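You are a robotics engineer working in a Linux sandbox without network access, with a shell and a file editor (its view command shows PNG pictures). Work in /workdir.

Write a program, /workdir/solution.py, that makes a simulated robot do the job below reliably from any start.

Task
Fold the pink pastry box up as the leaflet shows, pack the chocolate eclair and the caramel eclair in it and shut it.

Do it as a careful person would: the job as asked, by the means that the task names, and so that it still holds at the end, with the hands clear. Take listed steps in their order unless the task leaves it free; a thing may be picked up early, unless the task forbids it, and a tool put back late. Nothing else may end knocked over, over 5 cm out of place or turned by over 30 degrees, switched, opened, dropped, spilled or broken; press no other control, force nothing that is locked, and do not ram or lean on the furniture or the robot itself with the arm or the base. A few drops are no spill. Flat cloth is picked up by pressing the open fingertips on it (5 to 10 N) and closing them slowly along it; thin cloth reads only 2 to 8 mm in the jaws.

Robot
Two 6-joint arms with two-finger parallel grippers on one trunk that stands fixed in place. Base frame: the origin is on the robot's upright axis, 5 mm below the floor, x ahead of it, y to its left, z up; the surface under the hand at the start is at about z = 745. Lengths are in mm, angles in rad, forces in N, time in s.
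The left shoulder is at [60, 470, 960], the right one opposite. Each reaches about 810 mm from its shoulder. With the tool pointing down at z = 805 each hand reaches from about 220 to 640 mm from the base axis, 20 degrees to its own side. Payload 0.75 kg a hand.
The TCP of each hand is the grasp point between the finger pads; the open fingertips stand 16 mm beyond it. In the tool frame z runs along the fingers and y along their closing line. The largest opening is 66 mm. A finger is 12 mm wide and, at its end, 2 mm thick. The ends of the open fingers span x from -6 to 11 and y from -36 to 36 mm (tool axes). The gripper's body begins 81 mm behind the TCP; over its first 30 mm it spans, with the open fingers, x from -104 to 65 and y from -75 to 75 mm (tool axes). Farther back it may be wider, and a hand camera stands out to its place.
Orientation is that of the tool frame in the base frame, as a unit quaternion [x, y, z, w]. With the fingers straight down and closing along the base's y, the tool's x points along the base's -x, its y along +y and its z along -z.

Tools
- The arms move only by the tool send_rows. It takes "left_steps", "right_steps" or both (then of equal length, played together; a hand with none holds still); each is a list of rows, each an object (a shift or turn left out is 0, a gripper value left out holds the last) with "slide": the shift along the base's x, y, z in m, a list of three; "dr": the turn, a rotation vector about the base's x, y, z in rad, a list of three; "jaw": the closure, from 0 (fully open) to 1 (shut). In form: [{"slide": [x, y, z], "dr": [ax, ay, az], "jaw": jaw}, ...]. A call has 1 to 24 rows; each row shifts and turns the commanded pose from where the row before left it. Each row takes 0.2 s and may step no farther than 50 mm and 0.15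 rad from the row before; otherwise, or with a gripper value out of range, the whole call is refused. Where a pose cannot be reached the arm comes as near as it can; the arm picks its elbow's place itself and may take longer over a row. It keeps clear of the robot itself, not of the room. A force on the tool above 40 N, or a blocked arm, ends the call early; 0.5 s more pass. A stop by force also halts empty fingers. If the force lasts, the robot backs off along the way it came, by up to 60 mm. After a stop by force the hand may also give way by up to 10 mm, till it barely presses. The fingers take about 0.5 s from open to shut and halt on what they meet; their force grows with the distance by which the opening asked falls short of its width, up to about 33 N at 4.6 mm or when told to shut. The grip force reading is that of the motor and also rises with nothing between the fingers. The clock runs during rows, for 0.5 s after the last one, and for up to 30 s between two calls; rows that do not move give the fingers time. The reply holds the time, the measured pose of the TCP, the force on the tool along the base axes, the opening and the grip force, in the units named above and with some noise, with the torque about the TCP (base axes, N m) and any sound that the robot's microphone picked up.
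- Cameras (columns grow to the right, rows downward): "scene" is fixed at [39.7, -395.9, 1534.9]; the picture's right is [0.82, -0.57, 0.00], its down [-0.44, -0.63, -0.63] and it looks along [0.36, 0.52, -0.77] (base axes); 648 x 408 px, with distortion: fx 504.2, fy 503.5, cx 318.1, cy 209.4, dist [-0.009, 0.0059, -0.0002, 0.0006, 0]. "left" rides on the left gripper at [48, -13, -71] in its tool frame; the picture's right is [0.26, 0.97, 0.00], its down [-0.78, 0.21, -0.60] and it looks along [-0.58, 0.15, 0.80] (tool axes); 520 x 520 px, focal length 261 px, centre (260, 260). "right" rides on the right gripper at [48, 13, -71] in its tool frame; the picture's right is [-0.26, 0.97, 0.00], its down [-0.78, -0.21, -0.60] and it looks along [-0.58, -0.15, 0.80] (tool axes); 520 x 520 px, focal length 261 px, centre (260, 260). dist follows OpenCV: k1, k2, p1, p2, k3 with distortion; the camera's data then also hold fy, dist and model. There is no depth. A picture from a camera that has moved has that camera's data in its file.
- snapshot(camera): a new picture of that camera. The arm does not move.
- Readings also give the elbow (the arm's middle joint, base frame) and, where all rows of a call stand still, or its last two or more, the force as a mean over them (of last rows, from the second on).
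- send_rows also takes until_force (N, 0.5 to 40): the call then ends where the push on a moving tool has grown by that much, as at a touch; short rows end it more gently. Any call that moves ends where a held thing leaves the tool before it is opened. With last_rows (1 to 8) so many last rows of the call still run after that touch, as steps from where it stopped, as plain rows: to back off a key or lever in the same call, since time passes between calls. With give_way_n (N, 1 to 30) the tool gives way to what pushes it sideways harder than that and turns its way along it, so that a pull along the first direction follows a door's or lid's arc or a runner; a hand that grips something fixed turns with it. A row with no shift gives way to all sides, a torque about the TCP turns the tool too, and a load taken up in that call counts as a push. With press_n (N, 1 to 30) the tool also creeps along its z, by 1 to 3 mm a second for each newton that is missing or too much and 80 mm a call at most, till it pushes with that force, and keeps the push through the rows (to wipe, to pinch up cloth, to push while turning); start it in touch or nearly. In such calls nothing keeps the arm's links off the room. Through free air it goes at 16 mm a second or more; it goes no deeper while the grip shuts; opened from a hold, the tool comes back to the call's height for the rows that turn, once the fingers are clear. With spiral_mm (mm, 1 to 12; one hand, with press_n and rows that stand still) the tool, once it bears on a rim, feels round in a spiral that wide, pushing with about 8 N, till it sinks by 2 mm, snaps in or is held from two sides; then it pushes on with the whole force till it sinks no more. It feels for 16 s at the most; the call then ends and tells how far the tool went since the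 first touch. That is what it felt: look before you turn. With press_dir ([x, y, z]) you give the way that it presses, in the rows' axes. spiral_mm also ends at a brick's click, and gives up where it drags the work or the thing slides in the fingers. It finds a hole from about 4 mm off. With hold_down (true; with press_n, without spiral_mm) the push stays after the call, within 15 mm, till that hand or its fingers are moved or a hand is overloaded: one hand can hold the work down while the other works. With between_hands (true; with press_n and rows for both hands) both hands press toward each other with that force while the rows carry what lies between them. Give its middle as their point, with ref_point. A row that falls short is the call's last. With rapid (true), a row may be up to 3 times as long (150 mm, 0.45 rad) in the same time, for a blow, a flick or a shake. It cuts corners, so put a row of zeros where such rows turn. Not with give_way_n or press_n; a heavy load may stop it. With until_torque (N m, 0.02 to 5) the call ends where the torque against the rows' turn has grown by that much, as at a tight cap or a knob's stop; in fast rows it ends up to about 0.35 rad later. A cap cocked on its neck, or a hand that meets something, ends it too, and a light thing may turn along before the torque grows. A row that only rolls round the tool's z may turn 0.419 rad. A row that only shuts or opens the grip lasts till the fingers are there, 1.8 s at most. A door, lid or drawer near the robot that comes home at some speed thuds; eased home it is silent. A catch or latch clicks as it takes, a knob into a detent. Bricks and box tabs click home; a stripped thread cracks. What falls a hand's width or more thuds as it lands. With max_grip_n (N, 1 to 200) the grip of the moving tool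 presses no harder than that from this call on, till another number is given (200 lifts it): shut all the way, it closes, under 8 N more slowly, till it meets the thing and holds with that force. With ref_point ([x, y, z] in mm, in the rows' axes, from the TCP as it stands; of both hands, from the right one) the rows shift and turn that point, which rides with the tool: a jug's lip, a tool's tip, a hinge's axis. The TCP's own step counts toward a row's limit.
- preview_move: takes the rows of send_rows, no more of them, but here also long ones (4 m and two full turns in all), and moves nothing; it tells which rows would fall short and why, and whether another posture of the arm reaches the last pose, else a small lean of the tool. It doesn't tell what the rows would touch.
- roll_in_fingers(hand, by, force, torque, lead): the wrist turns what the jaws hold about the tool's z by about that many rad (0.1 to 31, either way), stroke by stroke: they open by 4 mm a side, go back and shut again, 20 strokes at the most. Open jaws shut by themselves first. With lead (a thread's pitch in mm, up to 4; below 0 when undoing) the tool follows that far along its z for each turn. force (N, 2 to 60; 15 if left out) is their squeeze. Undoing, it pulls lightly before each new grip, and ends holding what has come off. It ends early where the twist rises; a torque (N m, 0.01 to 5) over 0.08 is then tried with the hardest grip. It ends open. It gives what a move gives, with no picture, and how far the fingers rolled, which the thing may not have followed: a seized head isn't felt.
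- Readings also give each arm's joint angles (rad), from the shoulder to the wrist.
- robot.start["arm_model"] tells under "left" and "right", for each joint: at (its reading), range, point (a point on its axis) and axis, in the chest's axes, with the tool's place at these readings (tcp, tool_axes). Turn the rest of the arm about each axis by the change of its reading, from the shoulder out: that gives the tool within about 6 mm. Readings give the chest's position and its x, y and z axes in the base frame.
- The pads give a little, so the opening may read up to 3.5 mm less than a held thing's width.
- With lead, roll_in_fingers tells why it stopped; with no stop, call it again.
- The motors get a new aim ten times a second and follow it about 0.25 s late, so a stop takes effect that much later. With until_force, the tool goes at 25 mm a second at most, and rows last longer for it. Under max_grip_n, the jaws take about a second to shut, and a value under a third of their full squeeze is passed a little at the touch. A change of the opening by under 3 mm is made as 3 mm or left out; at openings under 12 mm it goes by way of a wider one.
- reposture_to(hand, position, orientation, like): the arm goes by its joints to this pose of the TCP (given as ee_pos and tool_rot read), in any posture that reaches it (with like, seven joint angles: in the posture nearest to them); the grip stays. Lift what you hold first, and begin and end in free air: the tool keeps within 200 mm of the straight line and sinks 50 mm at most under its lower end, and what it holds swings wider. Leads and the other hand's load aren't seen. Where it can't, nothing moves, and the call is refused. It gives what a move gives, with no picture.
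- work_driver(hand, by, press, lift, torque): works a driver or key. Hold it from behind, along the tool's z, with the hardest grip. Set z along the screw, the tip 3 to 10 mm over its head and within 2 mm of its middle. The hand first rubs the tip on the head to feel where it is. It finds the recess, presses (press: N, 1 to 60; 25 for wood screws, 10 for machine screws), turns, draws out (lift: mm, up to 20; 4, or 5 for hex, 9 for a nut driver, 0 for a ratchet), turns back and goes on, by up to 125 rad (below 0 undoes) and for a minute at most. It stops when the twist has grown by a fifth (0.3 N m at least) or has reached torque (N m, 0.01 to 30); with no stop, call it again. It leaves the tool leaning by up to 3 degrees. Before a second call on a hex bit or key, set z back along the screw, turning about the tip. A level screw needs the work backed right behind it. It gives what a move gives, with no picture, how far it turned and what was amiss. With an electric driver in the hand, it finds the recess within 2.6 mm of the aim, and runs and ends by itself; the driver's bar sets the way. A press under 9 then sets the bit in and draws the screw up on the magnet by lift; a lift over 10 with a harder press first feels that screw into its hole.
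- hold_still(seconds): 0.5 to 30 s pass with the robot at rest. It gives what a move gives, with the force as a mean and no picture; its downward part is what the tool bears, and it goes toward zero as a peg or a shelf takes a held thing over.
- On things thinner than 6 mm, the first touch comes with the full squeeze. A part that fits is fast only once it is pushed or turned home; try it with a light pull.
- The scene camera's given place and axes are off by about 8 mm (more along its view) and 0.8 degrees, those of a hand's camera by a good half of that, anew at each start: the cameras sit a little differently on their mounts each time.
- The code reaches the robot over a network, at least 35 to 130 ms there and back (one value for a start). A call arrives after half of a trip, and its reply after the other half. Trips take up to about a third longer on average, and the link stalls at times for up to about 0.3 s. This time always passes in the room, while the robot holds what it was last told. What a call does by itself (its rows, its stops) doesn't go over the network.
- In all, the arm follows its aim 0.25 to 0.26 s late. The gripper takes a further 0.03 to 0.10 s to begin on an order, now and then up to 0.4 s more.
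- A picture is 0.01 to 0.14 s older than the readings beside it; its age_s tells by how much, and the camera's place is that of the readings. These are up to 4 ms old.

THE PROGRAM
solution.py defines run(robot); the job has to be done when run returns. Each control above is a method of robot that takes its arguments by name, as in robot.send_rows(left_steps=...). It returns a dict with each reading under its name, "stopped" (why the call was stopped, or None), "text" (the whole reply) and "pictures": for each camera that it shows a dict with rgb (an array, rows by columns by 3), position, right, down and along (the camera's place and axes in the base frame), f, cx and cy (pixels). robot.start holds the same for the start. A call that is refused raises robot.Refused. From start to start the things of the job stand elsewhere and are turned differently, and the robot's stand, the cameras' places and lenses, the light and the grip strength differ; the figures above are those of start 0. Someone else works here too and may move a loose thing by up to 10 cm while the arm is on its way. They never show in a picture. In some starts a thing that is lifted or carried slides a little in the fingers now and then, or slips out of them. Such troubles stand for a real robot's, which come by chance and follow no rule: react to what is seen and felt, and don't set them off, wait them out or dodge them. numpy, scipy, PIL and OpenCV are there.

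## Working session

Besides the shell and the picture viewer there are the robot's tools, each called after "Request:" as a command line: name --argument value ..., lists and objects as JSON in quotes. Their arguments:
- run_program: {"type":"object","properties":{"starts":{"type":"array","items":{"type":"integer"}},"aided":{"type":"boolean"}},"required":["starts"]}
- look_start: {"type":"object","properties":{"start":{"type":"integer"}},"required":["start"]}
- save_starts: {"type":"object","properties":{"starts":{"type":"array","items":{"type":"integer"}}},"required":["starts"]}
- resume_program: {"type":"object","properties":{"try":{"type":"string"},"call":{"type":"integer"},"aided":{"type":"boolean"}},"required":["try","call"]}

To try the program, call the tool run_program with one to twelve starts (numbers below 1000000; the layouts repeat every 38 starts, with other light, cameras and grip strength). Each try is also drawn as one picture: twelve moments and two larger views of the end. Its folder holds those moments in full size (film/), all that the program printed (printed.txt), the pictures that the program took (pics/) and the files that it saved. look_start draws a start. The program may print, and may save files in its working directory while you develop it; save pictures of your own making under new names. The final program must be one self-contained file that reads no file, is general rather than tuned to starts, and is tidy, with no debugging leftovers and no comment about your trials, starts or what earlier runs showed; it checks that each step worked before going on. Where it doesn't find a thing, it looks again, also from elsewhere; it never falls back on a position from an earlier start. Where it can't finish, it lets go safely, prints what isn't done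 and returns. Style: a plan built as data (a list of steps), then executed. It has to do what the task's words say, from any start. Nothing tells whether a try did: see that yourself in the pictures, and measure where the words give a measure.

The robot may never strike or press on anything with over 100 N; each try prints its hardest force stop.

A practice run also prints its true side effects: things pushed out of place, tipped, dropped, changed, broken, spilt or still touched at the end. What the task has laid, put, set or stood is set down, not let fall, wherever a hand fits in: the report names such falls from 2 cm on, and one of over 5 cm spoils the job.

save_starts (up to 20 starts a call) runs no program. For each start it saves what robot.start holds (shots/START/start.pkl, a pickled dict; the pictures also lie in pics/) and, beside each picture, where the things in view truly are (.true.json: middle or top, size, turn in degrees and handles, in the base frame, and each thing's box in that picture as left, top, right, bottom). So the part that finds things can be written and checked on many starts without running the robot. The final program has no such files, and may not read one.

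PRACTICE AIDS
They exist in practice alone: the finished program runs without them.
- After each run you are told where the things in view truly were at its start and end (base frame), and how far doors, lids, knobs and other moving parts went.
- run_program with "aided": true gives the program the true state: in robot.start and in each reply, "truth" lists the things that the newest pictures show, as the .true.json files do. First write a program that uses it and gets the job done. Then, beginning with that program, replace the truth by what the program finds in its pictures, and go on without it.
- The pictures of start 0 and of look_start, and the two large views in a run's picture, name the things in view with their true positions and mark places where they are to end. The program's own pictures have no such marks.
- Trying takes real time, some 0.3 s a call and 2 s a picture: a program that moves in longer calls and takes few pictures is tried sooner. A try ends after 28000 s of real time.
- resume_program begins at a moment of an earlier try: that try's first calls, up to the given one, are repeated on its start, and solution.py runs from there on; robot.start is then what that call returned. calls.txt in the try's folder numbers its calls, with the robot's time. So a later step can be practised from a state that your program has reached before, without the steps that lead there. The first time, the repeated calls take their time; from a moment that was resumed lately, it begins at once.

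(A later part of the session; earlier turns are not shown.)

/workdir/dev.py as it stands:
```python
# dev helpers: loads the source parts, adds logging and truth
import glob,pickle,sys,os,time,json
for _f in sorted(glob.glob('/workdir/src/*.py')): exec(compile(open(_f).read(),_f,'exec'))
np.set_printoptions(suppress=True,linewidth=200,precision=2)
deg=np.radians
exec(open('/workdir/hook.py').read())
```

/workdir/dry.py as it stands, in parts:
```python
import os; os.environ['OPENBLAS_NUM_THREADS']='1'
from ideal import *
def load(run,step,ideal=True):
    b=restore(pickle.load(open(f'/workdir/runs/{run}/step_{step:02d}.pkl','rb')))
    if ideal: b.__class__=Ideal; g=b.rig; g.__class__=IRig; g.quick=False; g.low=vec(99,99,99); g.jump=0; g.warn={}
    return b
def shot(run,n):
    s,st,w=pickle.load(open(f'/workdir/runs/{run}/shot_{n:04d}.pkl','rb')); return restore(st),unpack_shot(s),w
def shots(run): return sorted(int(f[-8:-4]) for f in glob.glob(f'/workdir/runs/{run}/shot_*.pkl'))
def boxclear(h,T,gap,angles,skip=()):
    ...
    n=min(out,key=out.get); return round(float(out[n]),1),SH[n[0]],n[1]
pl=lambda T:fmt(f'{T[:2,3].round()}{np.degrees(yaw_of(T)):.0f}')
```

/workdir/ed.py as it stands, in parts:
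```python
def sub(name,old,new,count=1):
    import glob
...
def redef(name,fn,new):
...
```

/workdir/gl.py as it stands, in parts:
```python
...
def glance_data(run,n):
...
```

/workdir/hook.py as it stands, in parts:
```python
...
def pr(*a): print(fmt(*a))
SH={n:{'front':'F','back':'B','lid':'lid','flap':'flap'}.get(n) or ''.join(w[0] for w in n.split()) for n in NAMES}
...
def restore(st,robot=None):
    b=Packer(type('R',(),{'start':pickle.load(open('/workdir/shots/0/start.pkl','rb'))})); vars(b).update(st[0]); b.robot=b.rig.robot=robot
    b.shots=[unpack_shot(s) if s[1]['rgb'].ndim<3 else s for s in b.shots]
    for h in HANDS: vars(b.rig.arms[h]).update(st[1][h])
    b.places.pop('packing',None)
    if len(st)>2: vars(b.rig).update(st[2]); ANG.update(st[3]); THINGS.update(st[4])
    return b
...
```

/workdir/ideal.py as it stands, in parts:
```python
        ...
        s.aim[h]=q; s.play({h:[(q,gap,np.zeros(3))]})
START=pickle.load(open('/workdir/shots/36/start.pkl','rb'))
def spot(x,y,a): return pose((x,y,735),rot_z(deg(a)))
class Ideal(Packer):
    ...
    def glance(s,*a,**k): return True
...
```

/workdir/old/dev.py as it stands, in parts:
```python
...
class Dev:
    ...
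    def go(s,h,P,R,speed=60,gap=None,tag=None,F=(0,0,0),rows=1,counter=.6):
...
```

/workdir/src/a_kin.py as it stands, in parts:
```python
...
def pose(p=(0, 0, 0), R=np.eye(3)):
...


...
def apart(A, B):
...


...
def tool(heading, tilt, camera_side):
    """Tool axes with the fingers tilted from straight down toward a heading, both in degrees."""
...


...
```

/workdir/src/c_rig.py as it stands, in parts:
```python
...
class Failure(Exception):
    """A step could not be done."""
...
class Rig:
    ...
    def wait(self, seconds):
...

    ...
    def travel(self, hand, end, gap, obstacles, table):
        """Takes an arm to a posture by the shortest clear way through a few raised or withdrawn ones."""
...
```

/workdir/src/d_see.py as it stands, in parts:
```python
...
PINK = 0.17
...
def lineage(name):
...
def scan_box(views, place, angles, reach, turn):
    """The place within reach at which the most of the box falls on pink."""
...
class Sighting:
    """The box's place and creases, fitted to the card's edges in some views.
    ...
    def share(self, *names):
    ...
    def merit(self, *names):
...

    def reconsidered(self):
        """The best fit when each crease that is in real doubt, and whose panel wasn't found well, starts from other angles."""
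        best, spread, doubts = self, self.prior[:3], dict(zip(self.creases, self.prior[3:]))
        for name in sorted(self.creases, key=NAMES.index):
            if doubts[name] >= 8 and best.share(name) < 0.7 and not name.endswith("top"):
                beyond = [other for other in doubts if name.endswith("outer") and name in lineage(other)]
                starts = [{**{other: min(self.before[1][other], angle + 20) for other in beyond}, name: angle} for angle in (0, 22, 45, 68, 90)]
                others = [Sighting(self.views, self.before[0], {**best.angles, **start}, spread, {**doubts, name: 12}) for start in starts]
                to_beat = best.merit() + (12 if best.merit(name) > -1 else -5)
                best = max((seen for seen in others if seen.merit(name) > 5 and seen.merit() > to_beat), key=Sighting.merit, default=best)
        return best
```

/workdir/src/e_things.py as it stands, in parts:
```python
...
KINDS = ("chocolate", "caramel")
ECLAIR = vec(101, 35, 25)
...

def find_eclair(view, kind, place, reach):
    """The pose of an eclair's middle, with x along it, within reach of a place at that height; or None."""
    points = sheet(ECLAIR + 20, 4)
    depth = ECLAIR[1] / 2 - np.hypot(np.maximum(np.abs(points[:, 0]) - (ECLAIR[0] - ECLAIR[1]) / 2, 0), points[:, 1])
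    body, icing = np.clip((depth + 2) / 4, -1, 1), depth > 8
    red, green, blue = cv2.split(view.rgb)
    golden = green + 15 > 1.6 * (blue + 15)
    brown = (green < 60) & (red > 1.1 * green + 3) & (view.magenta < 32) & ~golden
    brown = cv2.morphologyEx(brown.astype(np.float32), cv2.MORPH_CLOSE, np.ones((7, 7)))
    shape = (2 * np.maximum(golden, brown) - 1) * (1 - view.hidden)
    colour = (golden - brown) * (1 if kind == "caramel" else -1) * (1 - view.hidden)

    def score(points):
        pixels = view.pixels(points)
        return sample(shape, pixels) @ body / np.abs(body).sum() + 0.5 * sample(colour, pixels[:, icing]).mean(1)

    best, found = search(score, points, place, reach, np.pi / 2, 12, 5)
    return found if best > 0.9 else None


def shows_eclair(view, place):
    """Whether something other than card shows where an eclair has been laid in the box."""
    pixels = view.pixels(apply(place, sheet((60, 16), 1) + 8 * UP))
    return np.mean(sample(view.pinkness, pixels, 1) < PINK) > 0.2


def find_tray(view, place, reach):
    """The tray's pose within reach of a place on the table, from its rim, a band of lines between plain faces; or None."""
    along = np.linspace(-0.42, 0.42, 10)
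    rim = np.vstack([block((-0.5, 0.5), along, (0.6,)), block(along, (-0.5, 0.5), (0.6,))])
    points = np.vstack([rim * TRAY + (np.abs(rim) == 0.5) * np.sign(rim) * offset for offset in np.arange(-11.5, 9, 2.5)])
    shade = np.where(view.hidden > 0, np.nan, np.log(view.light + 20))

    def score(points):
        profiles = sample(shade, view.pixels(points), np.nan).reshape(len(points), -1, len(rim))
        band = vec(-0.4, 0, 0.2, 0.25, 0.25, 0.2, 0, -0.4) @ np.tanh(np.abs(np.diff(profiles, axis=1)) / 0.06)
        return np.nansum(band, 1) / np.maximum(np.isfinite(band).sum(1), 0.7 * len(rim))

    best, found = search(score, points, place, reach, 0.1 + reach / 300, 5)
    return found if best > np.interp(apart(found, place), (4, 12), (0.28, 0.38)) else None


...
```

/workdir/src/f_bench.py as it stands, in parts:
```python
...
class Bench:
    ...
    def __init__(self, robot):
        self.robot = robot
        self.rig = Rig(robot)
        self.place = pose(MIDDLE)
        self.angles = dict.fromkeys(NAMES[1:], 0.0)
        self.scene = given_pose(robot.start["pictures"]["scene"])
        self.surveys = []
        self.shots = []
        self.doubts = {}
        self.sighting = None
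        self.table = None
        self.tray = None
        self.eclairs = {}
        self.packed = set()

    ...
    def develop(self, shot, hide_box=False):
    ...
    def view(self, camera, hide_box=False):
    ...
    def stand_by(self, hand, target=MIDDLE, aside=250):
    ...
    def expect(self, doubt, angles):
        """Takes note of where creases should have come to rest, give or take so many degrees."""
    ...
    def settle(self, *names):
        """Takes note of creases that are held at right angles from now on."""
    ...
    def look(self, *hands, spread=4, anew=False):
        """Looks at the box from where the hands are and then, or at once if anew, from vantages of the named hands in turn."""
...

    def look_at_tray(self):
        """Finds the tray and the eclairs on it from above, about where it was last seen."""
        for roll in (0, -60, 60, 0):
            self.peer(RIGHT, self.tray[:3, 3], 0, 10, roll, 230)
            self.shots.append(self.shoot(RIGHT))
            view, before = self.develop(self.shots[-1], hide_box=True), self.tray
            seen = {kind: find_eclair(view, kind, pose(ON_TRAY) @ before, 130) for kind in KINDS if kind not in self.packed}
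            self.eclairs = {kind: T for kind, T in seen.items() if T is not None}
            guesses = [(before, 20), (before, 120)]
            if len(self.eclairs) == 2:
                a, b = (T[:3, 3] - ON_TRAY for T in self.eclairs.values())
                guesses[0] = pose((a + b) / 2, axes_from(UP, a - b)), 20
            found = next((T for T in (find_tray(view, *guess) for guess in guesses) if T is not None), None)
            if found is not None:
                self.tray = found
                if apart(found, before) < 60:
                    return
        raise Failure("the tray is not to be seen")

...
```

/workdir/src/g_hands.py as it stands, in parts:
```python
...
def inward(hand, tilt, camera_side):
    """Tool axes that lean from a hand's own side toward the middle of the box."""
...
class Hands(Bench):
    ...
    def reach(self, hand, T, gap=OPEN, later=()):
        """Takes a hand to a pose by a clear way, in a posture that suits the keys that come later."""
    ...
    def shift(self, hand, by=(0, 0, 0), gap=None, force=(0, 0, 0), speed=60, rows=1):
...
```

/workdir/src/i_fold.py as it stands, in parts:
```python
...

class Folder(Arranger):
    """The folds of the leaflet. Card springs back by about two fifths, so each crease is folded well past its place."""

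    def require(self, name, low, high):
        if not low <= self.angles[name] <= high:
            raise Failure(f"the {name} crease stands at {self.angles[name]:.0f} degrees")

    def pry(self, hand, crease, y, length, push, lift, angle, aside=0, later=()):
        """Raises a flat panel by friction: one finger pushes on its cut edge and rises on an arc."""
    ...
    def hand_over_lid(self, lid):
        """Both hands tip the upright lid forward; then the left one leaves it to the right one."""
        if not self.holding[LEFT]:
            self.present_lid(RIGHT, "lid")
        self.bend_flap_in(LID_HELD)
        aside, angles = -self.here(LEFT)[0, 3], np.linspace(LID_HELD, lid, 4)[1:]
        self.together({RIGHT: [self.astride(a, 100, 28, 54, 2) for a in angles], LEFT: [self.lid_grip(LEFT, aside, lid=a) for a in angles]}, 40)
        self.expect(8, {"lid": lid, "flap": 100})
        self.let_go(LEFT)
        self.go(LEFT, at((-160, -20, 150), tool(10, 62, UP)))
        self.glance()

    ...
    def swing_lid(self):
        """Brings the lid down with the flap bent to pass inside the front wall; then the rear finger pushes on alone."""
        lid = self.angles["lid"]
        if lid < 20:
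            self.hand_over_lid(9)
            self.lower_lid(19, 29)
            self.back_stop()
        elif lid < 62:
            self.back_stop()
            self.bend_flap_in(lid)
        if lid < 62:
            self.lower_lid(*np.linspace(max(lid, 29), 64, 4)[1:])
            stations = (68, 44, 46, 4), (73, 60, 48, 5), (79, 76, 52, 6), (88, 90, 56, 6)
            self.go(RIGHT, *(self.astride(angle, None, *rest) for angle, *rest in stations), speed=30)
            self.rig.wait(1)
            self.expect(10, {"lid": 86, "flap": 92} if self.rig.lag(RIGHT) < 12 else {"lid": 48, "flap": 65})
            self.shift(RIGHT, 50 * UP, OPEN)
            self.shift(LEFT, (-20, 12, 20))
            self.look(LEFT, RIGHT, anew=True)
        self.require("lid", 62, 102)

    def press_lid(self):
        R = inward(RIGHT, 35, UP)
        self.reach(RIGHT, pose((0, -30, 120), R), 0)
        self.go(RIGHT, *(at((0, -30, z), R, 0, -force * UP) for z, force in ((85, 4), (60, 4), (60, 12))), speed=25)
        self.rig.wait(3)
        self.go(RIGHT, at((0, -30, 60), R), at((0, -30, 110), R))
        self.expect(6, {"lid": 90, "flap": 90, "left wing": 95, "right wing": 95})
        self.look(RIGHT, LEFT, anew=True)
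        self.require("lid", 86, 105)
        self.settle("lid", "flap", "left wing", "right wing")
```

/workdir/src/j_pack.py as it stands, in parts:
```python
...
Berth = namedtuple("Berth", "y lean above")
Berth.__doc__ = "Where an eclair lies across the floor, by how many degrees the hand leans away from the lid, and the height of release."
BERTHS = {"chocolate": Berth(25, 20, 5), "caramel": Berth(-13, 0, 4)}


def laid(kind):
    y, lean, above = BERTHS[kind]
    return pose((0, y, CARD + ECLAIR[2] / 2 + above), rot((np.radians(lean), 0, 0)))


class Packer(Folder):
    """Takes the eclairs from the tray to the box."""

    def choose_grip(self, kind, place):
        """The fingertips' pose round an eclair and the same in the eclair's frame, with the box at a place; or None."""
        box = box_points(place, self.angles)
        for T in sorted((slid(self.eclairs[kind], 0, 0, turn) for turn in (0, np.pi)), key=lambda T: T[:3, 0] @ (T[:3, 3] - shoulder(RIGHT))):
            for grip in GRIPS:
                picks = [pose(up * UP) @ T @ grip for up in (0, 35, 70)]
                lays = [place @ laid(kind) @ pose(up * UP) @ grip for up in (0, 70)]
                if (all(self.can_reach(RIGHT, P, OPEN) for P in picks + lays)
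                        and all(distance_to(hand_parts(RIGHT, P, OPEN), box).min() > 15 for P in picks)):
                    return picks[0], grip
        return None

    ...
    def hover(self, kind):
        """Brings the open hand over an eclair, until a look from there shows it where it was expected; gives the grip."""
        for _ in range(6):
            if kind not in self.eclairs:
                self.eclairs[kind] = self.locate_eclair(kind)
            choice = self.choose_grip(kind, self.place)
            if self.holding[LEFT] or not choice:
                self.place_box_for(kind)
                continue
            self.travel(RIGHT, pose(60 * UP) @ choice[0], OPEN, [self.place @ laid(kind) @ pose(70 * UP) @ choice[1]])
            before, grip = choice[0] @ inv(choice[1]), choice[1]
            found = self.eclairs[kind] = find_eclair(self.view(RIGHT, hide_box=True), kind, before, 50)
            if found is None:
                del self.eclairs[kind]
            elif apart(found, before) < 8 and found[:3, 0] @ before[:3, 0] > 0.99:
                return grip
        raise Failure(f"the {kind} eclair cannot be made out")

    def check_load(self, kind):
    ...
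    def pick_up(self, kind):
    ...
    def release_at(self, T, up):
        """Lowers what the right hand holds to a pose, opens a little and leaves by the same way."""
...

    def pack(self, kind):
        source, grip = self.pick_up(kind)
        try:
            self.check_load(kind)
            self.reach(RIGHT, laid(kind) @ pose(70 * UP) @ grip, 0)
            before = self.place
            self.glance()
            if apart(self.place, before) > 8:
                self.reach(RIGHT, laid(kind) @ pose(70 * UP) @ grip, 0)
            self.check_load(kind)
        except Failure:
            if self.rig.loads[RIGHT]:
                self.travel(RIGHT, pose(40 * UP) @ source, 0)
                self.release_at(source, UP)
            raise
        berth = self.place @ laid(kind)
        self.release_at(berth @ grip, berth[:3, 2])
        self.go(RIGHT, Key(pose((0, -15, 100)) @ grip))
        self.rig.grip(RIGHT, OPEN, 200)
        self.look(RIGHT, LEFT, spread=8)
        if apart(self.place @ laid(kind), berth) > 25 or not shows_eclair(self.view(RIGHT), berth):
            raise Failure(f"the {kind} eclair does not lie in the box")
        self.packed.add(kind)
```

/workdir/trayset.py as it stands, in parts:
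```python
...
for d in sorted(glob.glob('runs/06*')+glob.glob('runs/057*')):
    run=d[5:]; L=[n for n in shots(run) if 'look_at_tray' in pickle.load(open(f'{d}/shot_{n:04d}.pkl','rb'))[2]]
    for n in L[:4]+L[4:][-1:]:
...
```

```bash
cd /workdir && cat > /tmp/e.py <<'E'
import sys; sys.path.insert(0,'/workdir')
from ed import *
sub('i','''            self.shift(LEFT, (-20, 12, 20))
            self.look(LEFT, RIGHT, anew=True)
''','''            self.shift(LEFT, (-20, 12, 20))
            self.reach(LEFT, LID_VIEW)
            self.look(LEFT, RIGHT)
''')
sub('i','self.go(LEFT, at((-160, -20, 150), tool(10, 62, UP)))','self.go(LEFT, Key(LID_VIEW))')
sub('i','''class Folder(Arranger):''','''LID_VIEW = pose((-160, -20, 150), tool(10, 62, UP))


class Folder(Arranger):''')
sub('i','''        R = inward(RIGHT, 35, UP)
        self.reach(RIGHT, pose((0, -30, 120), R), 0)''','''        R = inward(RIGHT, 35, UP)
        self.stand_by(LEFT)
        self.reach(RIGHT, pose((0, -30, 120), R), 0)''')
redef('d','reconsidered','''
    def sprung_back(self, name, angle):
        """A crease at an angle, and the ones that open along with it."""
        if name.endswith("outer"):
            limits = {other: angle + 20 for other in self.creases if name in lineage(other)}
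        else:
            limits = {"flap": max(angle, 55)} if name == "lid" else {}
        return {**{other: min(self.before[1][other], limit) for other, limit in limits.items()}, name: angle}

    def reconsidered(self):
        """The best fit when each crease that is in real doubt, and whose panel wasn't found well, starts from other angles."""
        best, spread, doubts = self, self.prior[:3], dict(zip(self.creases, self.prior[3:]))
        for name in sorted(self.creases, key=NAMES.index):
            if doubts[name] >= 8 and best.share(name) < 0.7 and not name.endswith("top"):
                starts = [{**best.angles, **self.sprung_back(name, angle)} for angle in (0, 22, 45, 68, 90)]
                others = [Sighting(self.views, self.before[0], start, spread, {**doubts, name: 12}) for start in starts]
                to_beat = best.merit() + (12 if best.merit(name) > -1 else -5)
                best = max((seen for seen in others if seen.merit(name) > 5 and seen.merit() > to_beat), key=Sighting.merit, default=best)
        return best
''')
E
python /tmp/e.py; cat > /tmp/t.py <<'E'
import sys; sys.path.insert(0,'/workdir')
from gl import *
for run,n in (('064_start132',550),('064_start132',555),('064_start121',295),('064_start124',411)):
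    b,V,sp,w=glance_data(run,n); it=iter(V); b.view=lambda c:next(it); p=b.place; ok=b.glance(sp)
    pr(run,n,ok,pl(inv(p)@b.place),{SH[k]:round(b.angles[k]) for k in b.doubts})
E
(python /tmp/t.py & python ideal.py; wait) | tail; sed -n 90,120p hook.py
```

```text
back [37.74 30.33 11.62] 0.22 3 {}
walls [18.94 65.22 12.53] 0.23 6 {}
wings [36.55 97.9 32.61] 0.2 3 {}
lid [37.04 28.97 15.56] 0.23 2 {}
064_start132 550 False [0 0]0 {'lw': 104, 'lid': 86, 'rw': 103, 'flap': 92}
064_start132 555 False [0 0]0 {'lw': 104, 'lid': 86, 'rw': 103, 'flap': 92}
064_start121 295 True [-0 0]-1 {'lw': -1, 'B': 91, 'lid': -22, 'rw': 0, 'lbe': 90, 'rbe': 86, 'lfe': 90, 'F': 88, 'rfe': 95, 'lo': 90, 'lt': 93, 'li': 92}
064_start124 411 True [1 -3]0 {'lw': 5, 'lid': -24, 'rw': 2}
    D.b=b; exec(pre)
    for i,step in enumerate(PLAN):
        if i<first or i in skip: continue
        if i>first:
            r=robot.hold_still(seconds=.5); json.dump([D.calls,*mark(r)],open(f'step_{i:02d}.json','w')); pickle.dump(state(b),open(f'step_{i:02d}.pkl','wb'))
        both(f"== {i} {step.name} call {D.calls} t{b.rig.reply['time_s']:.0f} at {b.place[:2,3].round()}{np.degrees(yaw_of(b.place)):.0f}")
        if i>until: return b
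        for k in range(tries):
            try: step.action(b,*step.arguments); break
            except Exception as e:
                both('FAIL',repr(e),[f'{f.name}:{f.lineno}' for f in traceback.extract_tb(e.__traceback__)][1:])
                if k==tries-1 or not isinstance(e,(Failure,robot.Refused)):
                    for c in('scene',*HANDS): b.shoot(c)
                    return
                both('  recovery',recover(b))
    both('DONE',f"t{b.rig.reply['time_s']:.0f}",*(f'{SH[k]}={v:.0f}' for k,v in ANG.items())); return b
```

```bash
cd /workdir && cat > /tmp/t.py <<'E'
import sys; sys.path.insert(0,'/workdir')
from gl import *
for run,n in (('064_start132',550),('064_start132',555)):
    b,V,sp,w=glance_data(run,n); p=b.place
    def d(t,s): pr(t,pl(inv(p)@s.place),{SH[k]:round(s.angles[k]) for k in b.doubts},s.share().round(2),s.merit().round(),'lid',s.share('lid').round(2),s.merit('lid').round(),'fam',s.merit('lid','flap','left wing','right wing').round())
    s=Sighting(V,p,b.angles,(4,4,.04),b.doubts); d('a',s)
    P=scan_box(V,p,b.angles,120,.7); pr(pl(inv(p)@P)); m=Sighting(V,P,b.angles,(6,6,.06),b.doubts); d('m',m)
    for a in (45,68):
        d(a,Sighting(V,P,{**b.angles,**m.sprung_back('lid',a)},(6,6,.06),b.doubts)); d(a,Sighting(V,m.place,{**b.angles,**m.sprung_back('lid',a)},(6,6,.06),b.doubts))
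E
python /tmp/t.py
```

```text
a [2 0]1 {'lw': 104, 'lid': 86, 'rw': 103, 'flap': 92} 0.23 -16.0 lid 0.0 -6.0 fam -6.0
[2 20]-2
m [1 23]2 {'lw': 104, 'lid': 95, 'rw': 103, 'flap': 92} 0.52 75.0 lid 0.86 23.0 fam 23.0
45 [0 22]2 {'lw': 104, 'lid': 59, 'rw': 103, 'flap': 50} 0.7 143.0 lid 0.88 34.0 fam 83.0
45 [0 22]2 {'lw': 104, 'lid': 59, 'rw': 103, 'flap': 50} 0.7 142.0 lid 0.88 34.0 fam 83.0
68 [0 22]2 {'lw': 104, 'lid': 59, 'rw': 103, 'flap': 50} 0.71 144.0 lid 0.9 35.0 fam 84.0
68 [0 22]2 {'lw': 104, 'lid': 59, 'rw': 103, 'flap': 50} 0.71 144.0 lid 0.9 35.0 fam 84.0
a [0 2]2 {'lw': 104, 'lid': 86, 'rw': 103, 'flap': 92} 0.09 -115.0 lid 0.0 -53.0 fam -55.0
[-0 25]2
m [-1 25]2 {'lw': 104, 'lid': 122, 'rw': 103, 'flap': 92} 0.75 316.0 lid 0.98 166.0 fam 165.0
45 [-0 25]2 {'lw': 104, 'lid': 51, 'rw': 105, 'flap': 50} 0.81 317.0 lid 0.9 140.0 fam 158.0
45 [-0 25]2 {'lw': 104, 'lid': 51, 'rw': 105, 'flap': 50} 0.81 317.0 lid 0.9 140.0 fam 158.0
68 [-0 25]2 {'lw': 104, 'lid': 51, 'rw': 104, 'flap': 51} 0.8 312.0 lid 0.9 139.0 fam 152.0
68 [-0 25]2 {'lw': 104, 'lid': 51, 'rw': 104, 'flap': 51} 0.8 309.0 lid 0.9 139.0 fam 152.0
```

```bash
cd /workdir && cat > /tmp/e.py <<'E'
import sys; sys.path.insert(0,'/workdir')
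from ed import *
sub('d','best.share(name) < 0.7 and not','min(best.share(name), best.share() + 0.05) < 0.7 and not')
redef('i','press_lid','''
    def press_lid(self):
        """Presses the lid home, after bringing it down again if it has sprung open."""
        R = inward(RIGHT, 35, UP)
        self.swing_lid()
        self.reach(LEFT, LID_VIEW)
        self.reach(RIGHT, pose((0, -30, 120), R), 0)
        self.go(RIGHT, *(at((0, -30, z), R, 0, -force * UP) for z, force in ((85, 4), (60, 4), (60, 12))), speed=25)
        self.rig.wait(3)
        self.go(RIGHT, at((0, -30, 60), R), at((0, -30, 110), R))
        self.expect(10, {"lid": 90, "flap": 90})
        self.look(RIGHT, anew=True)
        self.require("lid", 86, 104)
        self.settle("lid", "flap", "left wing", "right wing")
''')
E
python /tmp/e.py; for d in runs/06[34]_*; do echo -n "$(grep -c 'hover:' $d/log.txt) "; done; echo; cat > /tmp/t.py <<'E'
import sys; sys.path.insert(0,'/workdir')
from gl import *
ims=[]
for d in sorted(glob.glob('runs/064_*')):
    run=d[5:]; o=[]
    for st,kinds in ((16,KINDS),(17,KINDS)):
        if not os.path.exists(f'{d}/step_{st}.json'): continue
        n=json.load(open(f'{d}/step_{st}.json'))[0]-1; b,s,w=shot(run,n); v=b.develop(s)
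        for k in kinds:
            f=find_eclair(v,k,b.place@pose(14*UP),45); o.append(None if f is None else pl(inv(b.place)@f))
        if st==17: ims.append(cv2.resize(s[1]['rgb'],(330,330)))
    pr(run,o)
ims+=[ims[0]*0]*(12-len(ims)); cv2.imwrite('v/a.png',np.vstack([np.hstack(ims[i:i+4]) for i in (0,4,8)])[...,::-1])
E
python /tmp/t.py
```

```text
9 10 0 10 0 0 7 7 10 10 7 10 10 7 7 10 11 7 10 10 7 10 7 0 
064_start118 ['[4 37]15', None, '[-2 47]6', None]
064_start121 ['[-65 -40]2', None, '[-8 61]2', None]
064_start123 ['[2 43]12', None, '[1 38]-0', '[-5 -13]-1']
064_start124 ['[48 -39]7', None, '[-50 -34]-6', None]
064_start125 ['[-2 -38]-0', None, '[25 56]-4', None]
064_start126 ['[-7 49]48', None, '[-6 -39]3', None]
064_start127 ['[2 34]-5', None, '[1 36]-3', '[-1 -12]1']
064_start128 ['[-4 48]42', None, '[-37 -33]-21', None]
064_start130 ['[-25 -42]3', None, '[-26 -45]2', None]
064_start131 ['[-66 -39]11', None, '[-6 54]9', None]
064_start132 ['[-35 19]52', None, '[-53 48]32', '[2 -9]2']
064_start135 []
```

View /workdir/v/a.png

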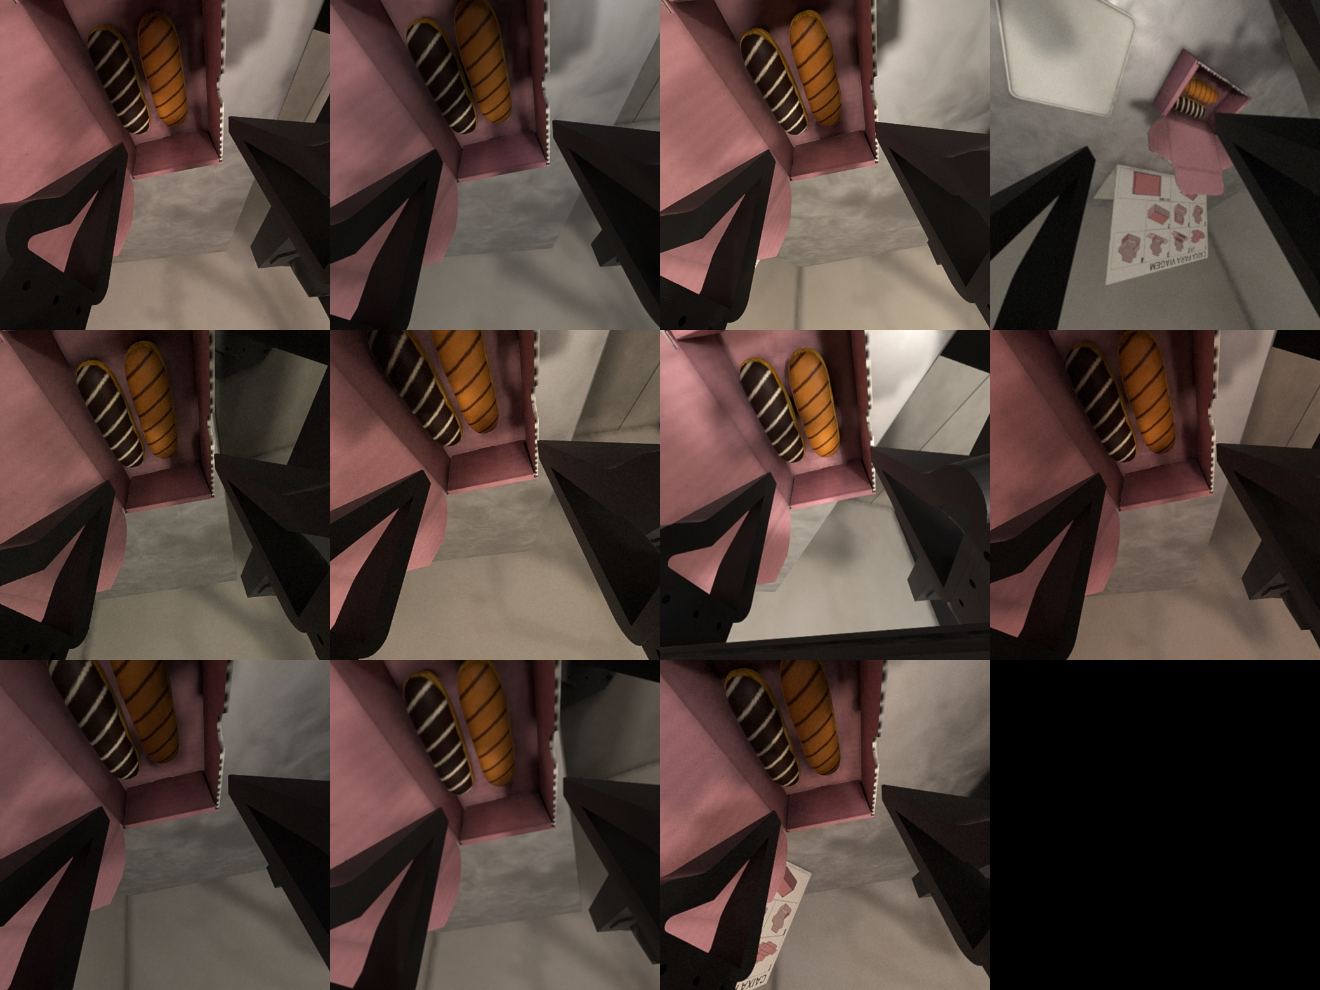

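```bash
cd /workdir && sed -n 1,58p src/d_see.py; cat > /tmp/e.py <<'E'
import sys; sys.path.insert(0,'/workdir')
from ed import *
sub('e','''    brown = cv2.morphologyEx(brown.astype(np.float32), cv2.MORPH_CLOSE, np.ones((7, 7)))
''','''    brown = closed(brown, 7) * closed(view.pinkness < PINK, 16 * view.focal[0] / apart(view.T, place))
''')
sub('e','''def find_eclair(''','''def closed(mask, width):
    """A mask with its gaps up to a width filled in."""
    return cv2.morphologyEx(mask.astype(np.float32), cv2.MORPH_CLOSE, np.ones((int(width) | 1,) * 2))


def find_eclair(''')
E
python /tmp/e.py; python /tmp/t.py
```

```text
# ---------------------------------------------------------------- pictures

PINK = 0.17


def given_pose(picture):
    return pose(picture["position"], axes_from(picture["along"], picture["right"]))


def sample(image, pixels, outside=0.0, order=1):
    return map_coordinates(image, [pixels[..., 1], pixels[..., 0]], order=order, cval=outside)


def search(score, points, place, reach, turn, step, halvings=3):
    """The best score of a thing's points as it slides and turns about a place, and where it is; from coarse to fine."""
    radius = np.sqrt((points[:, :2]**2).sum(1).mean())

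    def tries(about, reach, turn, step):
        span = np.arange(-round(reach / step), round(reach / step) + 1) * step
        shifts, turns = block(span, span, (0,)), round(turn * radius / step)
        for a in np.arange(-turns, turns + 1) * step / radius:
            scores = score(apply(slid(about, 0, 0, a), points) + shifts[:, None])
            scores -= 5e-5 * (np.linalg.norm(shifts, axis=1) + radius * abs(a))
            yield scores.max(), slid(about, *shifts[scores.argmax(), :2], a)

    best = heapq.nlargest(5, tries(place, reach, turn, step), key=lambda t: t[0])
    for fine in step / 2**np.arange(1, halvings + 1):
        best = [max(tries(T, 2 * fine, fine / radius, fine), key=lambda t: t[0]) for _, T in best]
    return max(best, key=lambda t: t[0])


class View:
    """A picture with the true pose of its camera and a mask of what the robot's own parts hide."""

    def __init__(self, picture, T, parts=()):
        self.T = T
        self.focal = vec(picture["f"], picture.get("fy", picture["f"]))
        self.centre = vec(picture["cx"], picture["cy"]) - 0.5
        rgb = np.ascontiguousarray(picture["rgb"])
        if "dist" in picture:
            rgb = cv2.undistort(rgb, np.vstack([np.c_[np.diag(self.focal), self.centre], (0, 0, 1)]), vec(*picture["dist"]))
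        self.rgb = cv2.GaussianBlur(rgb.astype(np.float32), (0, 0), 0.8)
        red, green, blue = cv2.split(self.rgb)
        self.light = (red + green + blue) / 3
        self.magenta = red + blue - 2 * green
        self.pinkness = np.log((red + 15) * (blue + 15) / (green + 15)**2)
        hidden = np.zeros(red.shape, np.uint8)
        for solid, place in parts:
            points = apply(place, solid.points)
            points = points[apply(inv(T), points)[:, 2] > 4]
            if len(points):
                cv2.fillConvexPoly(hidden, cv2.convexHull(np.clip(self.pixels(points), -3e4, 3e4).astype(np.int32)), 1)
        self.hidden = cv2.dilate(hidden, np.ones((7, 7))).astype(np.float32)
        pink = (self.pinkness > PINK) & (self.magenta > 14)
        self.votes = np.where(pink, 1, -1.0 * (self.light > 60)) * (1 - self.hidden)

064_start118 ['[1 28]-3', None, '[0 30]-6', '[-6 -12]-2']
064_start121 ['[1 25]-1', None, '[1 26]-4', '[2 -9]0']
064_start123 ['[2 27]-0', None, '[2 30]1', '[-1 -11]-3']
064_start124 ['[7 28]-0', None, '[-0 29]-4', '[-3 -9]-1']
064_start125 ['[-1 26]-1', None, '[-0 26]-3', '[-2 -12]-4']
064_start126 ['[1 24]-2', None, '[0 32]-1', '[0 -8]6']
064_start127 ['[4 30]-2', None, '[5 31]-3', '[-1 -10]-1']
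064_start128 ['[2 27]-2', None, '[1 30]-2', '[1 -8]3']
064_start130 ['[-4 27]-2', None, '[-4 27]-3', '[1 -5]6']
064_start131 ['[1 30]-5', None, '[1 33]-6', '[-0 -11]1']
064_start132 ['[2 24]-0', None, '[-0 30]-1', '[2 -8]-0']
064_start135 []
```

```bash
cd /workdir && cat > /tmp/e.py <<'E'
import sys,re; sys.path.insert(0,'/workdir')
from ed import *
p='src/j_pack.py'; s=open(p).read()
a=s.index('BERTHS = '); b=s.index('class Packer')
s=s[:a]+'REAR, FORE = Berth(25, 20, 5), Berth(-13, 0, 4)\nON_FLOOR = (CARD + ECLAIR[2] / 2) * UP\n\n\n'+s[b:]
s=s.replace('laid(kind)','self.laid(kind)')
s=s.replace('''    def choose_grip(''','''    def laid(self, kind):
        """The pose in the box at which an eclair is let go: the first one at the rear, the second one beside it."""
        y, lean, above = REAR if kind == KINDS[0] or self.packed.get(KINDS[0], 0) < 0 else FORE
        return pose(ON_FLOOR + (0, y, above), rot((np.radians(lean), 0, 0)))

    def lies_in_box(self, kind):
        for anew in (False, True):
            self.look(RIGHT, LEFT, spread=8, anew=anew)
            found = find_eclair(self.view(RIGHT), kind, self.place @ pose(ON_FLOOR), 36)
            if found is not None and apart(found, self.place) < 60:
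                self.packed[kind] = (inv(self.place) @ found)[1, 3]
                return True
        return False

    def choose_grip(''')
s=s[:s.index('    def pack(')]+'''    def carry_over(self, kind):
        """Takes an eclair from where it lies to its berth; it goes back if the way there fails."""
        source, grip = self.pick_up(kind)
        above = self.laid(kind) @ pose(70 * UP) @ grip
        try:
            self.check_load(kind)
            self.reach(RIGHT, above, 0)
            before = self.place
            self.glance()
            if apart(self.place, before) > 8:
                self.reach(RIGHT, above, 0)
            self.check_load(kind)
        except Failure:
            if self.rig.loads[RIGHT]:
                self.travel(RIGHT, pose(40 * UP) @ source, 0)
                self.release_at(source, UP)
            raise
        berth = self.place @ self.laid(kind)
        self.release_at(berth @ grip, berth[:3, 2])
        self.go(RIGHT, Key(pose((0, -15, 100)) @ grip))
        self.rig.grip(RIGHT, OPEN, 200)

    def pack(self, kind):
        """An eclair that has slipped out of the fingers is looked for in the box first."""
        if kind in self.eclairs or not self.lies_in_box(kind):
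            self.carry_over(kind)
            if not self.lies_in_box(kind):
                raise Failure(f"the {kind} eclair does not lie in the box")
'''
open(p,'w').write(s)
p='src/e_things.py'; s=open(p).read(); s=s[:s.index('def shows_eclair')]+s[s.index('def find_tray'):]; open(p,'w').write(s)
sub('f','self.packed = set()','self.packed = {}')
s=open('hook.py').read().replace("    b.places.pop('packing',None)\n","    if isinstance(b.packed,set): b.packed=dict.fromkeys(b.packed,25)\n"); open('hook.py','w').write(s)
E
python /tmp/e.py; cat > /tmp/t.py <<'E'
import sys; sys.path.insert(0,'/workdir')
from gl import *
import dev
src=open('old/src_064/e_things.py').read(); G=dict(vars(dev)); exec(src[src.index('def find_eclair'):src.index('def shows_eclair')],G); old=G['find_eclair']
n0=0
for d in sorted(glob.glob(sys.argv[1])):
    run=d[5:]; o=[]
    lim=[json.load(open(f))[0] if os.path.exists(f) else 0 for f in (f'{d}/step_{i:02d}.json' for i in (2,4,15,17))]
    for n in shots(run):
        if not(lim[0]<n<lim[1] or lim[2]<n<lim[3]): continue
        w=pickle.load(open(f'{d}/shot_{n:04d}.pkl','rb'))[2]
        if not any(k in w for k in('hover:','look_at_tray','locate_ecl')) or 'look:' in w: continue
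        b,s,w=shot(run,n); v=b.develop(s,True); b4=load(run,4 if n>lim[1] else 3,False)
        for k in KINDS:
            if k not in b4.eclairs: continue
            A,B=(f(v,k,b4.eclairs[k],24) for f in(old,find_eclair)); n0+=1
            if (A is None)!=(B is None): o.append((n,s[0],k,A is None,B is None))
            elif A is not None and apart(A,B)>1.2: o.append((n,s[0],k,round(apart(A,B),1)))
    if o: pr(run,o)
pr(n0)
E
(python /tmp/t.py 'runs/064_*' & python /tmp/t.py 'runs/063_*'; wait) | tail -20
```

```text
148
158
```

```bash
cd /workdir; rm -rf old/src_065 && cp -r src old/src_065; cat arr2.py | head -30; python arr2.py 4 19 2>&1 | tail -5; df -h . | tail -1
```

```text
from arr import *
import dev
dev.find_eclair=lambda v,k,p,r:p; dev.shows_eclair=lambda *a:True
A.view=lambda *a,**k:None
A.look_at_tray=lambda s:setattr(s,'eclairs',{k:s.tray@T for k,T in s.rel.items() if k not in s.packed})
for s in map(int,sys.argv[1:]):
    b,T=make(s); o=[s]; t=time.time()
    if len(b.eclairs)<2: pr(s,'no truth'); continue
    try:
        b.rig.quick=True; b.make_room(); b.rig.quick=False; o+=['by',b.tray_moved[:2].round()]; b.place=b.places['walls']; b.angles.update(ERECT); b.rig.quick=True
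        for h in HANDS: b.stand_by(h)
        b.rig.quick=False; b.hold_front(LEFT,15); o+=[pl(b.place)]
        for k in KINDS: b.pack(k); o+=[k[:4],pl(b.place)]
        b.rig.quick=True
        for h in HANDS: b.stand_by(h)
        b.rig.quick=False
        b.place=b.places['lid']; b.angles.update({'lid':90,'flap':90,'left wing':95,'right wing':95}); b.return_tray(); o+=['end',pl(b.place)]
    except Failure as e: o+=[e,[f'{f.name}:{f.lineno}' for f in traceback.extract_tb(e.__traceback__)][1:-1]]
    pr(*o,b.rig.warn or '',round(time.time()-t)); sys.stdout.flush()
4 by [0 0] [395 95]-92 choc [352 0]-90 cara [352 0]-90 end [382 0]-92 5
19 by [40 -190] [395 95]-92 choc [352 0]-90 cara [352 0]-90 end [390 220]-92 8
/dev/vda        252G  8.5G   73G  11% /
```

Request:
run_program --starts '[121,132,135,137,138,139,140,143,145,148,149,151]' --aided true

```text
start 121: the program ran to its end; ended at 1466 s after 684 calls; force stops 0; side effects: none; picture: runs/065_start121/film.png
truly, at the start (base frame, mm): pink pastry box middle [315.0, -3.0, 749.0], turned -94.0 degrees; chocolate eclair middle [449.0, -349.0, 765.0], turned 171.0 degrees; pink pastry box inside top [319.0, -3.0, 751.0], turned -94.0 degrees; caramel eclair middle [458.0, -273.0, 765.0], turned 175.0 degrees; white eclair tray middle [454.0, -311.0, 752.0], turned 83.0 degrees; pink pastry box front wall middle [237.0, 3.0, 749.0], turned to 0.0 degrees (shut 90.0, open 0.0); pink pastry box right inner wall middle [303.0, -174.0, 749.0], turned to -0.0 degrees (shut 90.0, open 0.0); pink pastry box back wall middle [394.0, -9.0, 749.0], turned to -0.0 degrees (shut 90.0, open 0.0); pink pastry box left outer wall middle [324.0, 108.0, 749.0], turned to -0.0 degrees (shut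 90.0, open 0.0); pink pastry box left front ear middle [246.0, 105.0, 749.0], turned to -0.0 degrees (shut 90.0, open 0.0); pink pastry box right outer wall middle [307.0, -114.0, 749.0], turned to -0.0 degrees (shut 90.0, open 0.0); pink pastry box right front ear middle [231.0, -99.0, 749.0], turned to -0.0 degrees (shut 90.0, open 0.0); pink pastry box left wall top middle [326.0, 138.0, 749.0], turned to -0.0 degrees (shut 90.0, open 0.0); pink pastry box left back ear middle [400.0, 93.0, 749.0], turned to 0.0 degrees (shut 90.0, open 0.0); pink pastry box right back ear middle [385.0, -111.0, 749.0], turned to 0.0 degrees (shut 90.0, open 0.0); pink pastry box right wall top middle [305.0, -145.0, 749.0], turned to -0.0 degrees (shut 90.0, open 0.0)
truly, at the end (base frame, mm): pink pastry box left wall top middle [381.0, 72.0, 805.0], turned to 84.4 degrees (shut 90.0, open 0.0); pink pastry box right wall top middle [378.0, -88.0, 805.0], turned to 79.7 degrees (shut 90.0, open 0.0); pink pastry box left outer wall middle [381.0, 75.0, 777.0], turned to 89.5 degrees (shut 90.0, open 0.0); pink pastry box left inner wall middle [381.0, 68.0, 778.0], turned to 94.9 degrees (shut 90.0, open 0.0); pink pastry box left lid wing middle [382.0, 59.0, 783.0], turned to 103.3 degrees (shut 90.0, open 0.0); pink pastry box right lid wing middle [379.0, -76.0, 783.0], turned to 100.9 degrees (shut 90.0, open 0.0); pink pastry box right outer wall middle [378.0, -92.0, 777.0], turned to 89.6 degrees (shut 90.0, open 0.0); pink pastry box right inner wall middle [378.0, -85.0, 779.0], turned to 99.4 degrees (shut 90.0, open 0.0); pink pastry box lid middle [380.0, -8.0, 802.0], turned to 91.5 degrees (shut 90.0, open 0.0); pink pastry box back wall middle [430.0, -9.0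, 777.0], turned to 91.2 degrees (shut 90.0, open 0.0); pink pastry box front wall middle [328.0, -7.0, 777.0], turned to 89.3 degrees (shut 90.0, open 0.0); pink pastry box tuck flap middle [331.0, -7.0, 776.0], turned to 88.0 degrees (shut 90.0, open 0.0); white eclair tray middle [454.0, -311.0, 752.0], turned 83.0 degrees; leaflet middle [762.0, -96.0, 881.0], turned -85.0 degrees
truly, parts that move: pink pastry box front wall turns from 90 (shut) to 0 (open) degrees: 0 at the start, 0 to 90.1 on the way, 89.3 at the end; pink pastry box right inner wall turns from 90 (shut) to 0 (open) degrees: -0 at the start, -0 to 109.8 on the way, 99.4 at the end; pink pastry box back wall turns from 90 (shut) to 0 (open) degrees: -0 at the start, -0 to 152.2 on the way, 91.2 at the end; pink pastry box left outer wall turns from 90 (shut) to 0 (open) degrees: -0 at the start, -0 to 90.6 on the way, 89.5 at the end; pink pastry box left front ear turns from 90 (shut) to 0 (open) degrees: -0 at the start, -0 to 162.4 on the way, 89.4 at the end; pink pastry box right outer wall turns from 90 (shut) to 0 (open) degrees: -0 at the start, -0 to 90.5 on the way, 89.6 at the end; pink pastry box right front ear turns from 90 (shut) to 0 (open) degrees: -0 at the start, -13.5 to 162.7 on the way, 89.4 at the end; pink pastry box left wall top turns from 90 (shut) to 0 (open) degrees: -0 at the start, -0 to 85.6 on the way, 84.4 at the end

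start 132: the program ran to its end; ended at 1383 s after 727 calls; force stops 0; side effects: none; picture: runs/065_start132/film.png
truly, at the start (base frame, mm): pink pastry box middle [311.0, 150.0, 733.0], turned -66.0 degrees; chocolate eclair middle [435.0, -331.0, 749.0], turned -90.0 degrees; pink pastry box inside top [315.0, 151.0, 735.0], turned -66.0 degrees; caramel eclair middle [359.0, -333.0, 748.0], turned -86.0 degrees; pink pastry box right outer wall middle [357.0, 49.0, 733.0], turned to -0.0 degrees (shut 90.0, open 0.0); pink pastry box right wall top middle [370.0, 21.0, 733.0], turned to -0.0 degrees (shut 90.0, open 0.0); pink pastry box right back ear middle [424.0, 89.0, 733.0], turned to 0.0 degrees (shut 90.0, open 0.0); pink pastry box right front ear middle [283.0, 25.0, 733.0], turned to -0.0 degrees (shut 90.0, open 0.0); pink pastry box right inner wall middle [382.0, -7.0, 733.0], turned to -0.0 degrees (shut 90.0, open 0.0); pink pastry box back wall middle [383.0, 183.0, 733.0], turned to -0.0 degrees (shut 90.0, open 0.0); pink pastry box front wall middle [239.0, 117.0, 733.0], turned to 0.0 degrees (shut 90.0, open 0.0); white eclair tray middle [397.0, -332.0, 736.0], turned -178.0 degrees; pink pastry box right lid wing middle [492.0, 131.0, 733.0], turned to 0.0 degrees (shut 90.0, open 0.0); pink pastry box lid middle [453.0, 215.0, 733.0], turned to -0.0 degrees (shut 90.0, open 0.0); pink pastry box left outer wall middle [265.0, 251.0, 733.0], turned to -0.0 degrees (shut 90.0, open 0.0); pink pastry box left back ear middle [339.0, 275.0, 733.0], turned to 0.0 degrees (shut 90.0, open 0.0)
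truly, at the end (base frame, mm): pink pastry box right wall top middle [382.0, -83.0, 789.0], turned to 80.0 degrees (shut 90.0, open 0.0); pink pastry box right outer wall middle [382.0, -87.0, 761.0], turned to 89.6 degrees (shut 90.0, open 0.0); pink pastry box right inner wall middle [382.0, -80.0, 763.0], turned to 99.1 degrees (shut 90.0, open 0.0); pink pastry box right lid wing middle [383.0, -71.0, 766.0], turned to 101.1 degrees (shut 90.0, open 0.0); white eclair tray middle [397.0, -332.0, 736.0], turned -178.0 degrees; pink pastry box left wall top middle [385.0, 77.0, 789.0], turned to 83.2 degrees (shut 90.0, open 0.0); pink pastry box lid middle [384.0, -3.0, 786.0], turned to 91.5 degrees (shut 90.0, open 0.0); pink pastry box front wall middle [332.0, -2.0, 760.0], turned to 89.3 degrees (shut 90.0, open 0.0); pink pastry box tuck flap middle [335.0, -2.0, 760.0], turned to 88.0 degrees (shut 90.0, open 0.0); pink pastry box left outer wall middle [385.0, 80.0, 761.0], turned to 89.5 degrees (shut 90.0, open 0.0); pink pastry box left inner wall middle [385.0, 73.0, 762.0], turned to 96.0 degrees (shut 90.0, open 0.0); pink pastry box left lid wing middle [385.0, 64.0, 767.0], turned to 103.3 degrees (shut 90.0, open 0.0); pink pastry box back wall middle [434.0, -4.0, 761.0], turned to 91.2 degrees (shut 90.0, open 0.0); leaflet middle [644.0, 293.0, 864.0], turned -77.0 degrees
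truly, parts that move: pink pastry box right outer wall turns from 90 (shut) to 0 (open) degrees: -0 at the start, -0 to 90.5 on the way, 89.6 at the end; pink pastry box right wall top turns from 90 (shut) to 0 (open) degrees: -0 at the start, -0 to 93.4 on the way, 80 at the end; pink pastry box right back ear turns from 90 (shut) to 0 (open) degrees: 0 at the start, -53.5 to 159.7 on the way, 89.4 at the end; pink pastry box right front ear turns from 90 (shut) to 0 (open) degrees: -0 at the start, -8.9 to 162.2 on the way, 89.4 at the end; pink pastry box right inner wall turns from 90 (shut) to 0 (open) degrees: -0 at the start, -0 to 109.3 on the way, 99.1 at the end; pink pastry box back wall turns from 90 (shut) to 0 (open) degrees: -0 at the start, -0 to 155.2 on the way, 91.2 at the end; pink pastry box front wall turns from 90 (shut) to 0 (open) degrees: 0 at the start, 0 to 89.9 on the way, 89.3 at the end; pink pastry box right lid wing turns from 90 (shut) to 0 (open) degrees: 0 at the start, 0 to 172 on the way, 101.1 at the end

start 135: the program ran to its end; ended at 1176 s after 598 calls; force stops 0; side effects: none; picture: runs/065_start135/film.png
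truly, at the start (base frame, mm): pink pastry box middle [307.0, 107.0, 748.0], turned -53.0 degrees; chocolate eclair middle [332.0, -311.0, 763.0], turned 170.0 degrees; pink pastry box inside top [311.0, 109.0, 749.0], turned -53.0 degrees; caramel eclair middle [342.0, -236.0, 763.0], turned 174.0 degrees; pink pastry box back wall middle [371.0, 154.0, 748.0], turned to -0.0 degrees (shut 90.0, open 0.0); pink pastry box right outer wall middle [374.0, 18.0, 748.0], turned to -0.0 degrees (shut 90.0, open 0.0); pink pastry box right back ear middle [431.0, 72.0, 748.0], turned to 0.0 degrees (shut 90.0, open 0.0); pink pastry box front wall middle [245.0, 59.0, 748.0], turned to 0.0 degrees (shut 90.0, open 0.0); pink pastry box right wall top middle [393.0, -7.0, 748.0], turned to -0.0 degrees (shut 90.0, open 0.0); pink pastry box right front ear middle [307.0, -22.0, 748.0], turned to -0.0 degrees (shut 90.0, open 0.0); pink pastry box left outer wall middle [241.0, 195.0, 748.0], turned to -0.0 degrees (shut 90.0, open 0.0); pink pastry box left back ear middle [308.0, 235.0, 748.0], turned to 0.0 degrees (shut 90.0, open 0.0); pink pastry box lid middle [432.0, 201.0, 748.0], turned to -0.0 degrees (shut 90.0, open 0.0); pink pastry box right lid wing middle [488.0, 128.0, 748.0], turned to 0.0 degrees (shut 90.0, open 0.0); pink pastry box right inner wall middle [411.0, -31.0, 748.0], turned to -0.0 degrees (shut 90.0, open 0.0); pink pastry box left front ear middle [184.0, 142.0, 748.0], turned to -0.0 degrees (shut 90.0, open 0.0)
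truly, at the end (base frame, mm): pink pastry box right wall top middle [382.0, -91.0, 803.0], turned to 83.0 degrees (shut 90.0, open 0.0); white eclair tray middle [337.0, -273.0, 750.0], turned 82.0 degrees; pink pastry box right outer wall middle [382.0, -95.0, 776.0], turned to 89.5 degrees (shut 90.0, open 0.0); pink pastry box right inner wall middle [382.0, -88.0, 777.0], turned to 96.2 degrees (shut 90.0, open 0.0); pink pastry box right lid wing middle [382.0, -79.0, 781.0], turned to 101.1 degrees (shut 90.0, open 0.0); pink pastry box lid middle [381.0, -11.0, 801.0], turned to 91.5 degrees (shut 90.0, open 0.0); pink pastry box left wall top middle [380.0, 69.0, 803.0], turned to 89.7 degrees (shut 90.0, open 0.0); pink pastry box front wall middle [329.0, -12.0, 775.0], turned to 89.3 degrees (shut 90.0, open 0.0); pink pastry box tuck flap middle [332.0, -12.0, 774.0], turned to 88.0 degrees (shut 90.0, open 0.0); pink pastry box left outer wall middle [380.0, 72.0, 776.0], turned to 89.5 degrees (shut 90.0, open 0.0); pink pastry box left inner wall middle [380.0, 65.0, 776.0], turned to 89.5 degrees (shut 90.0, open 0.0); pink pastry box left lid wing middle [381.0, 56.0, 781.0], turned to 103.3 degrees (shut 90.0, open 0.0); pink pastry box back wall middle [432.0, -11.0, 776.0], turned to 91.2 degrees (shut 90.0, open 0.0); leaflet middle [681.0, 72.0, 879.0], turned -105.0 degrees
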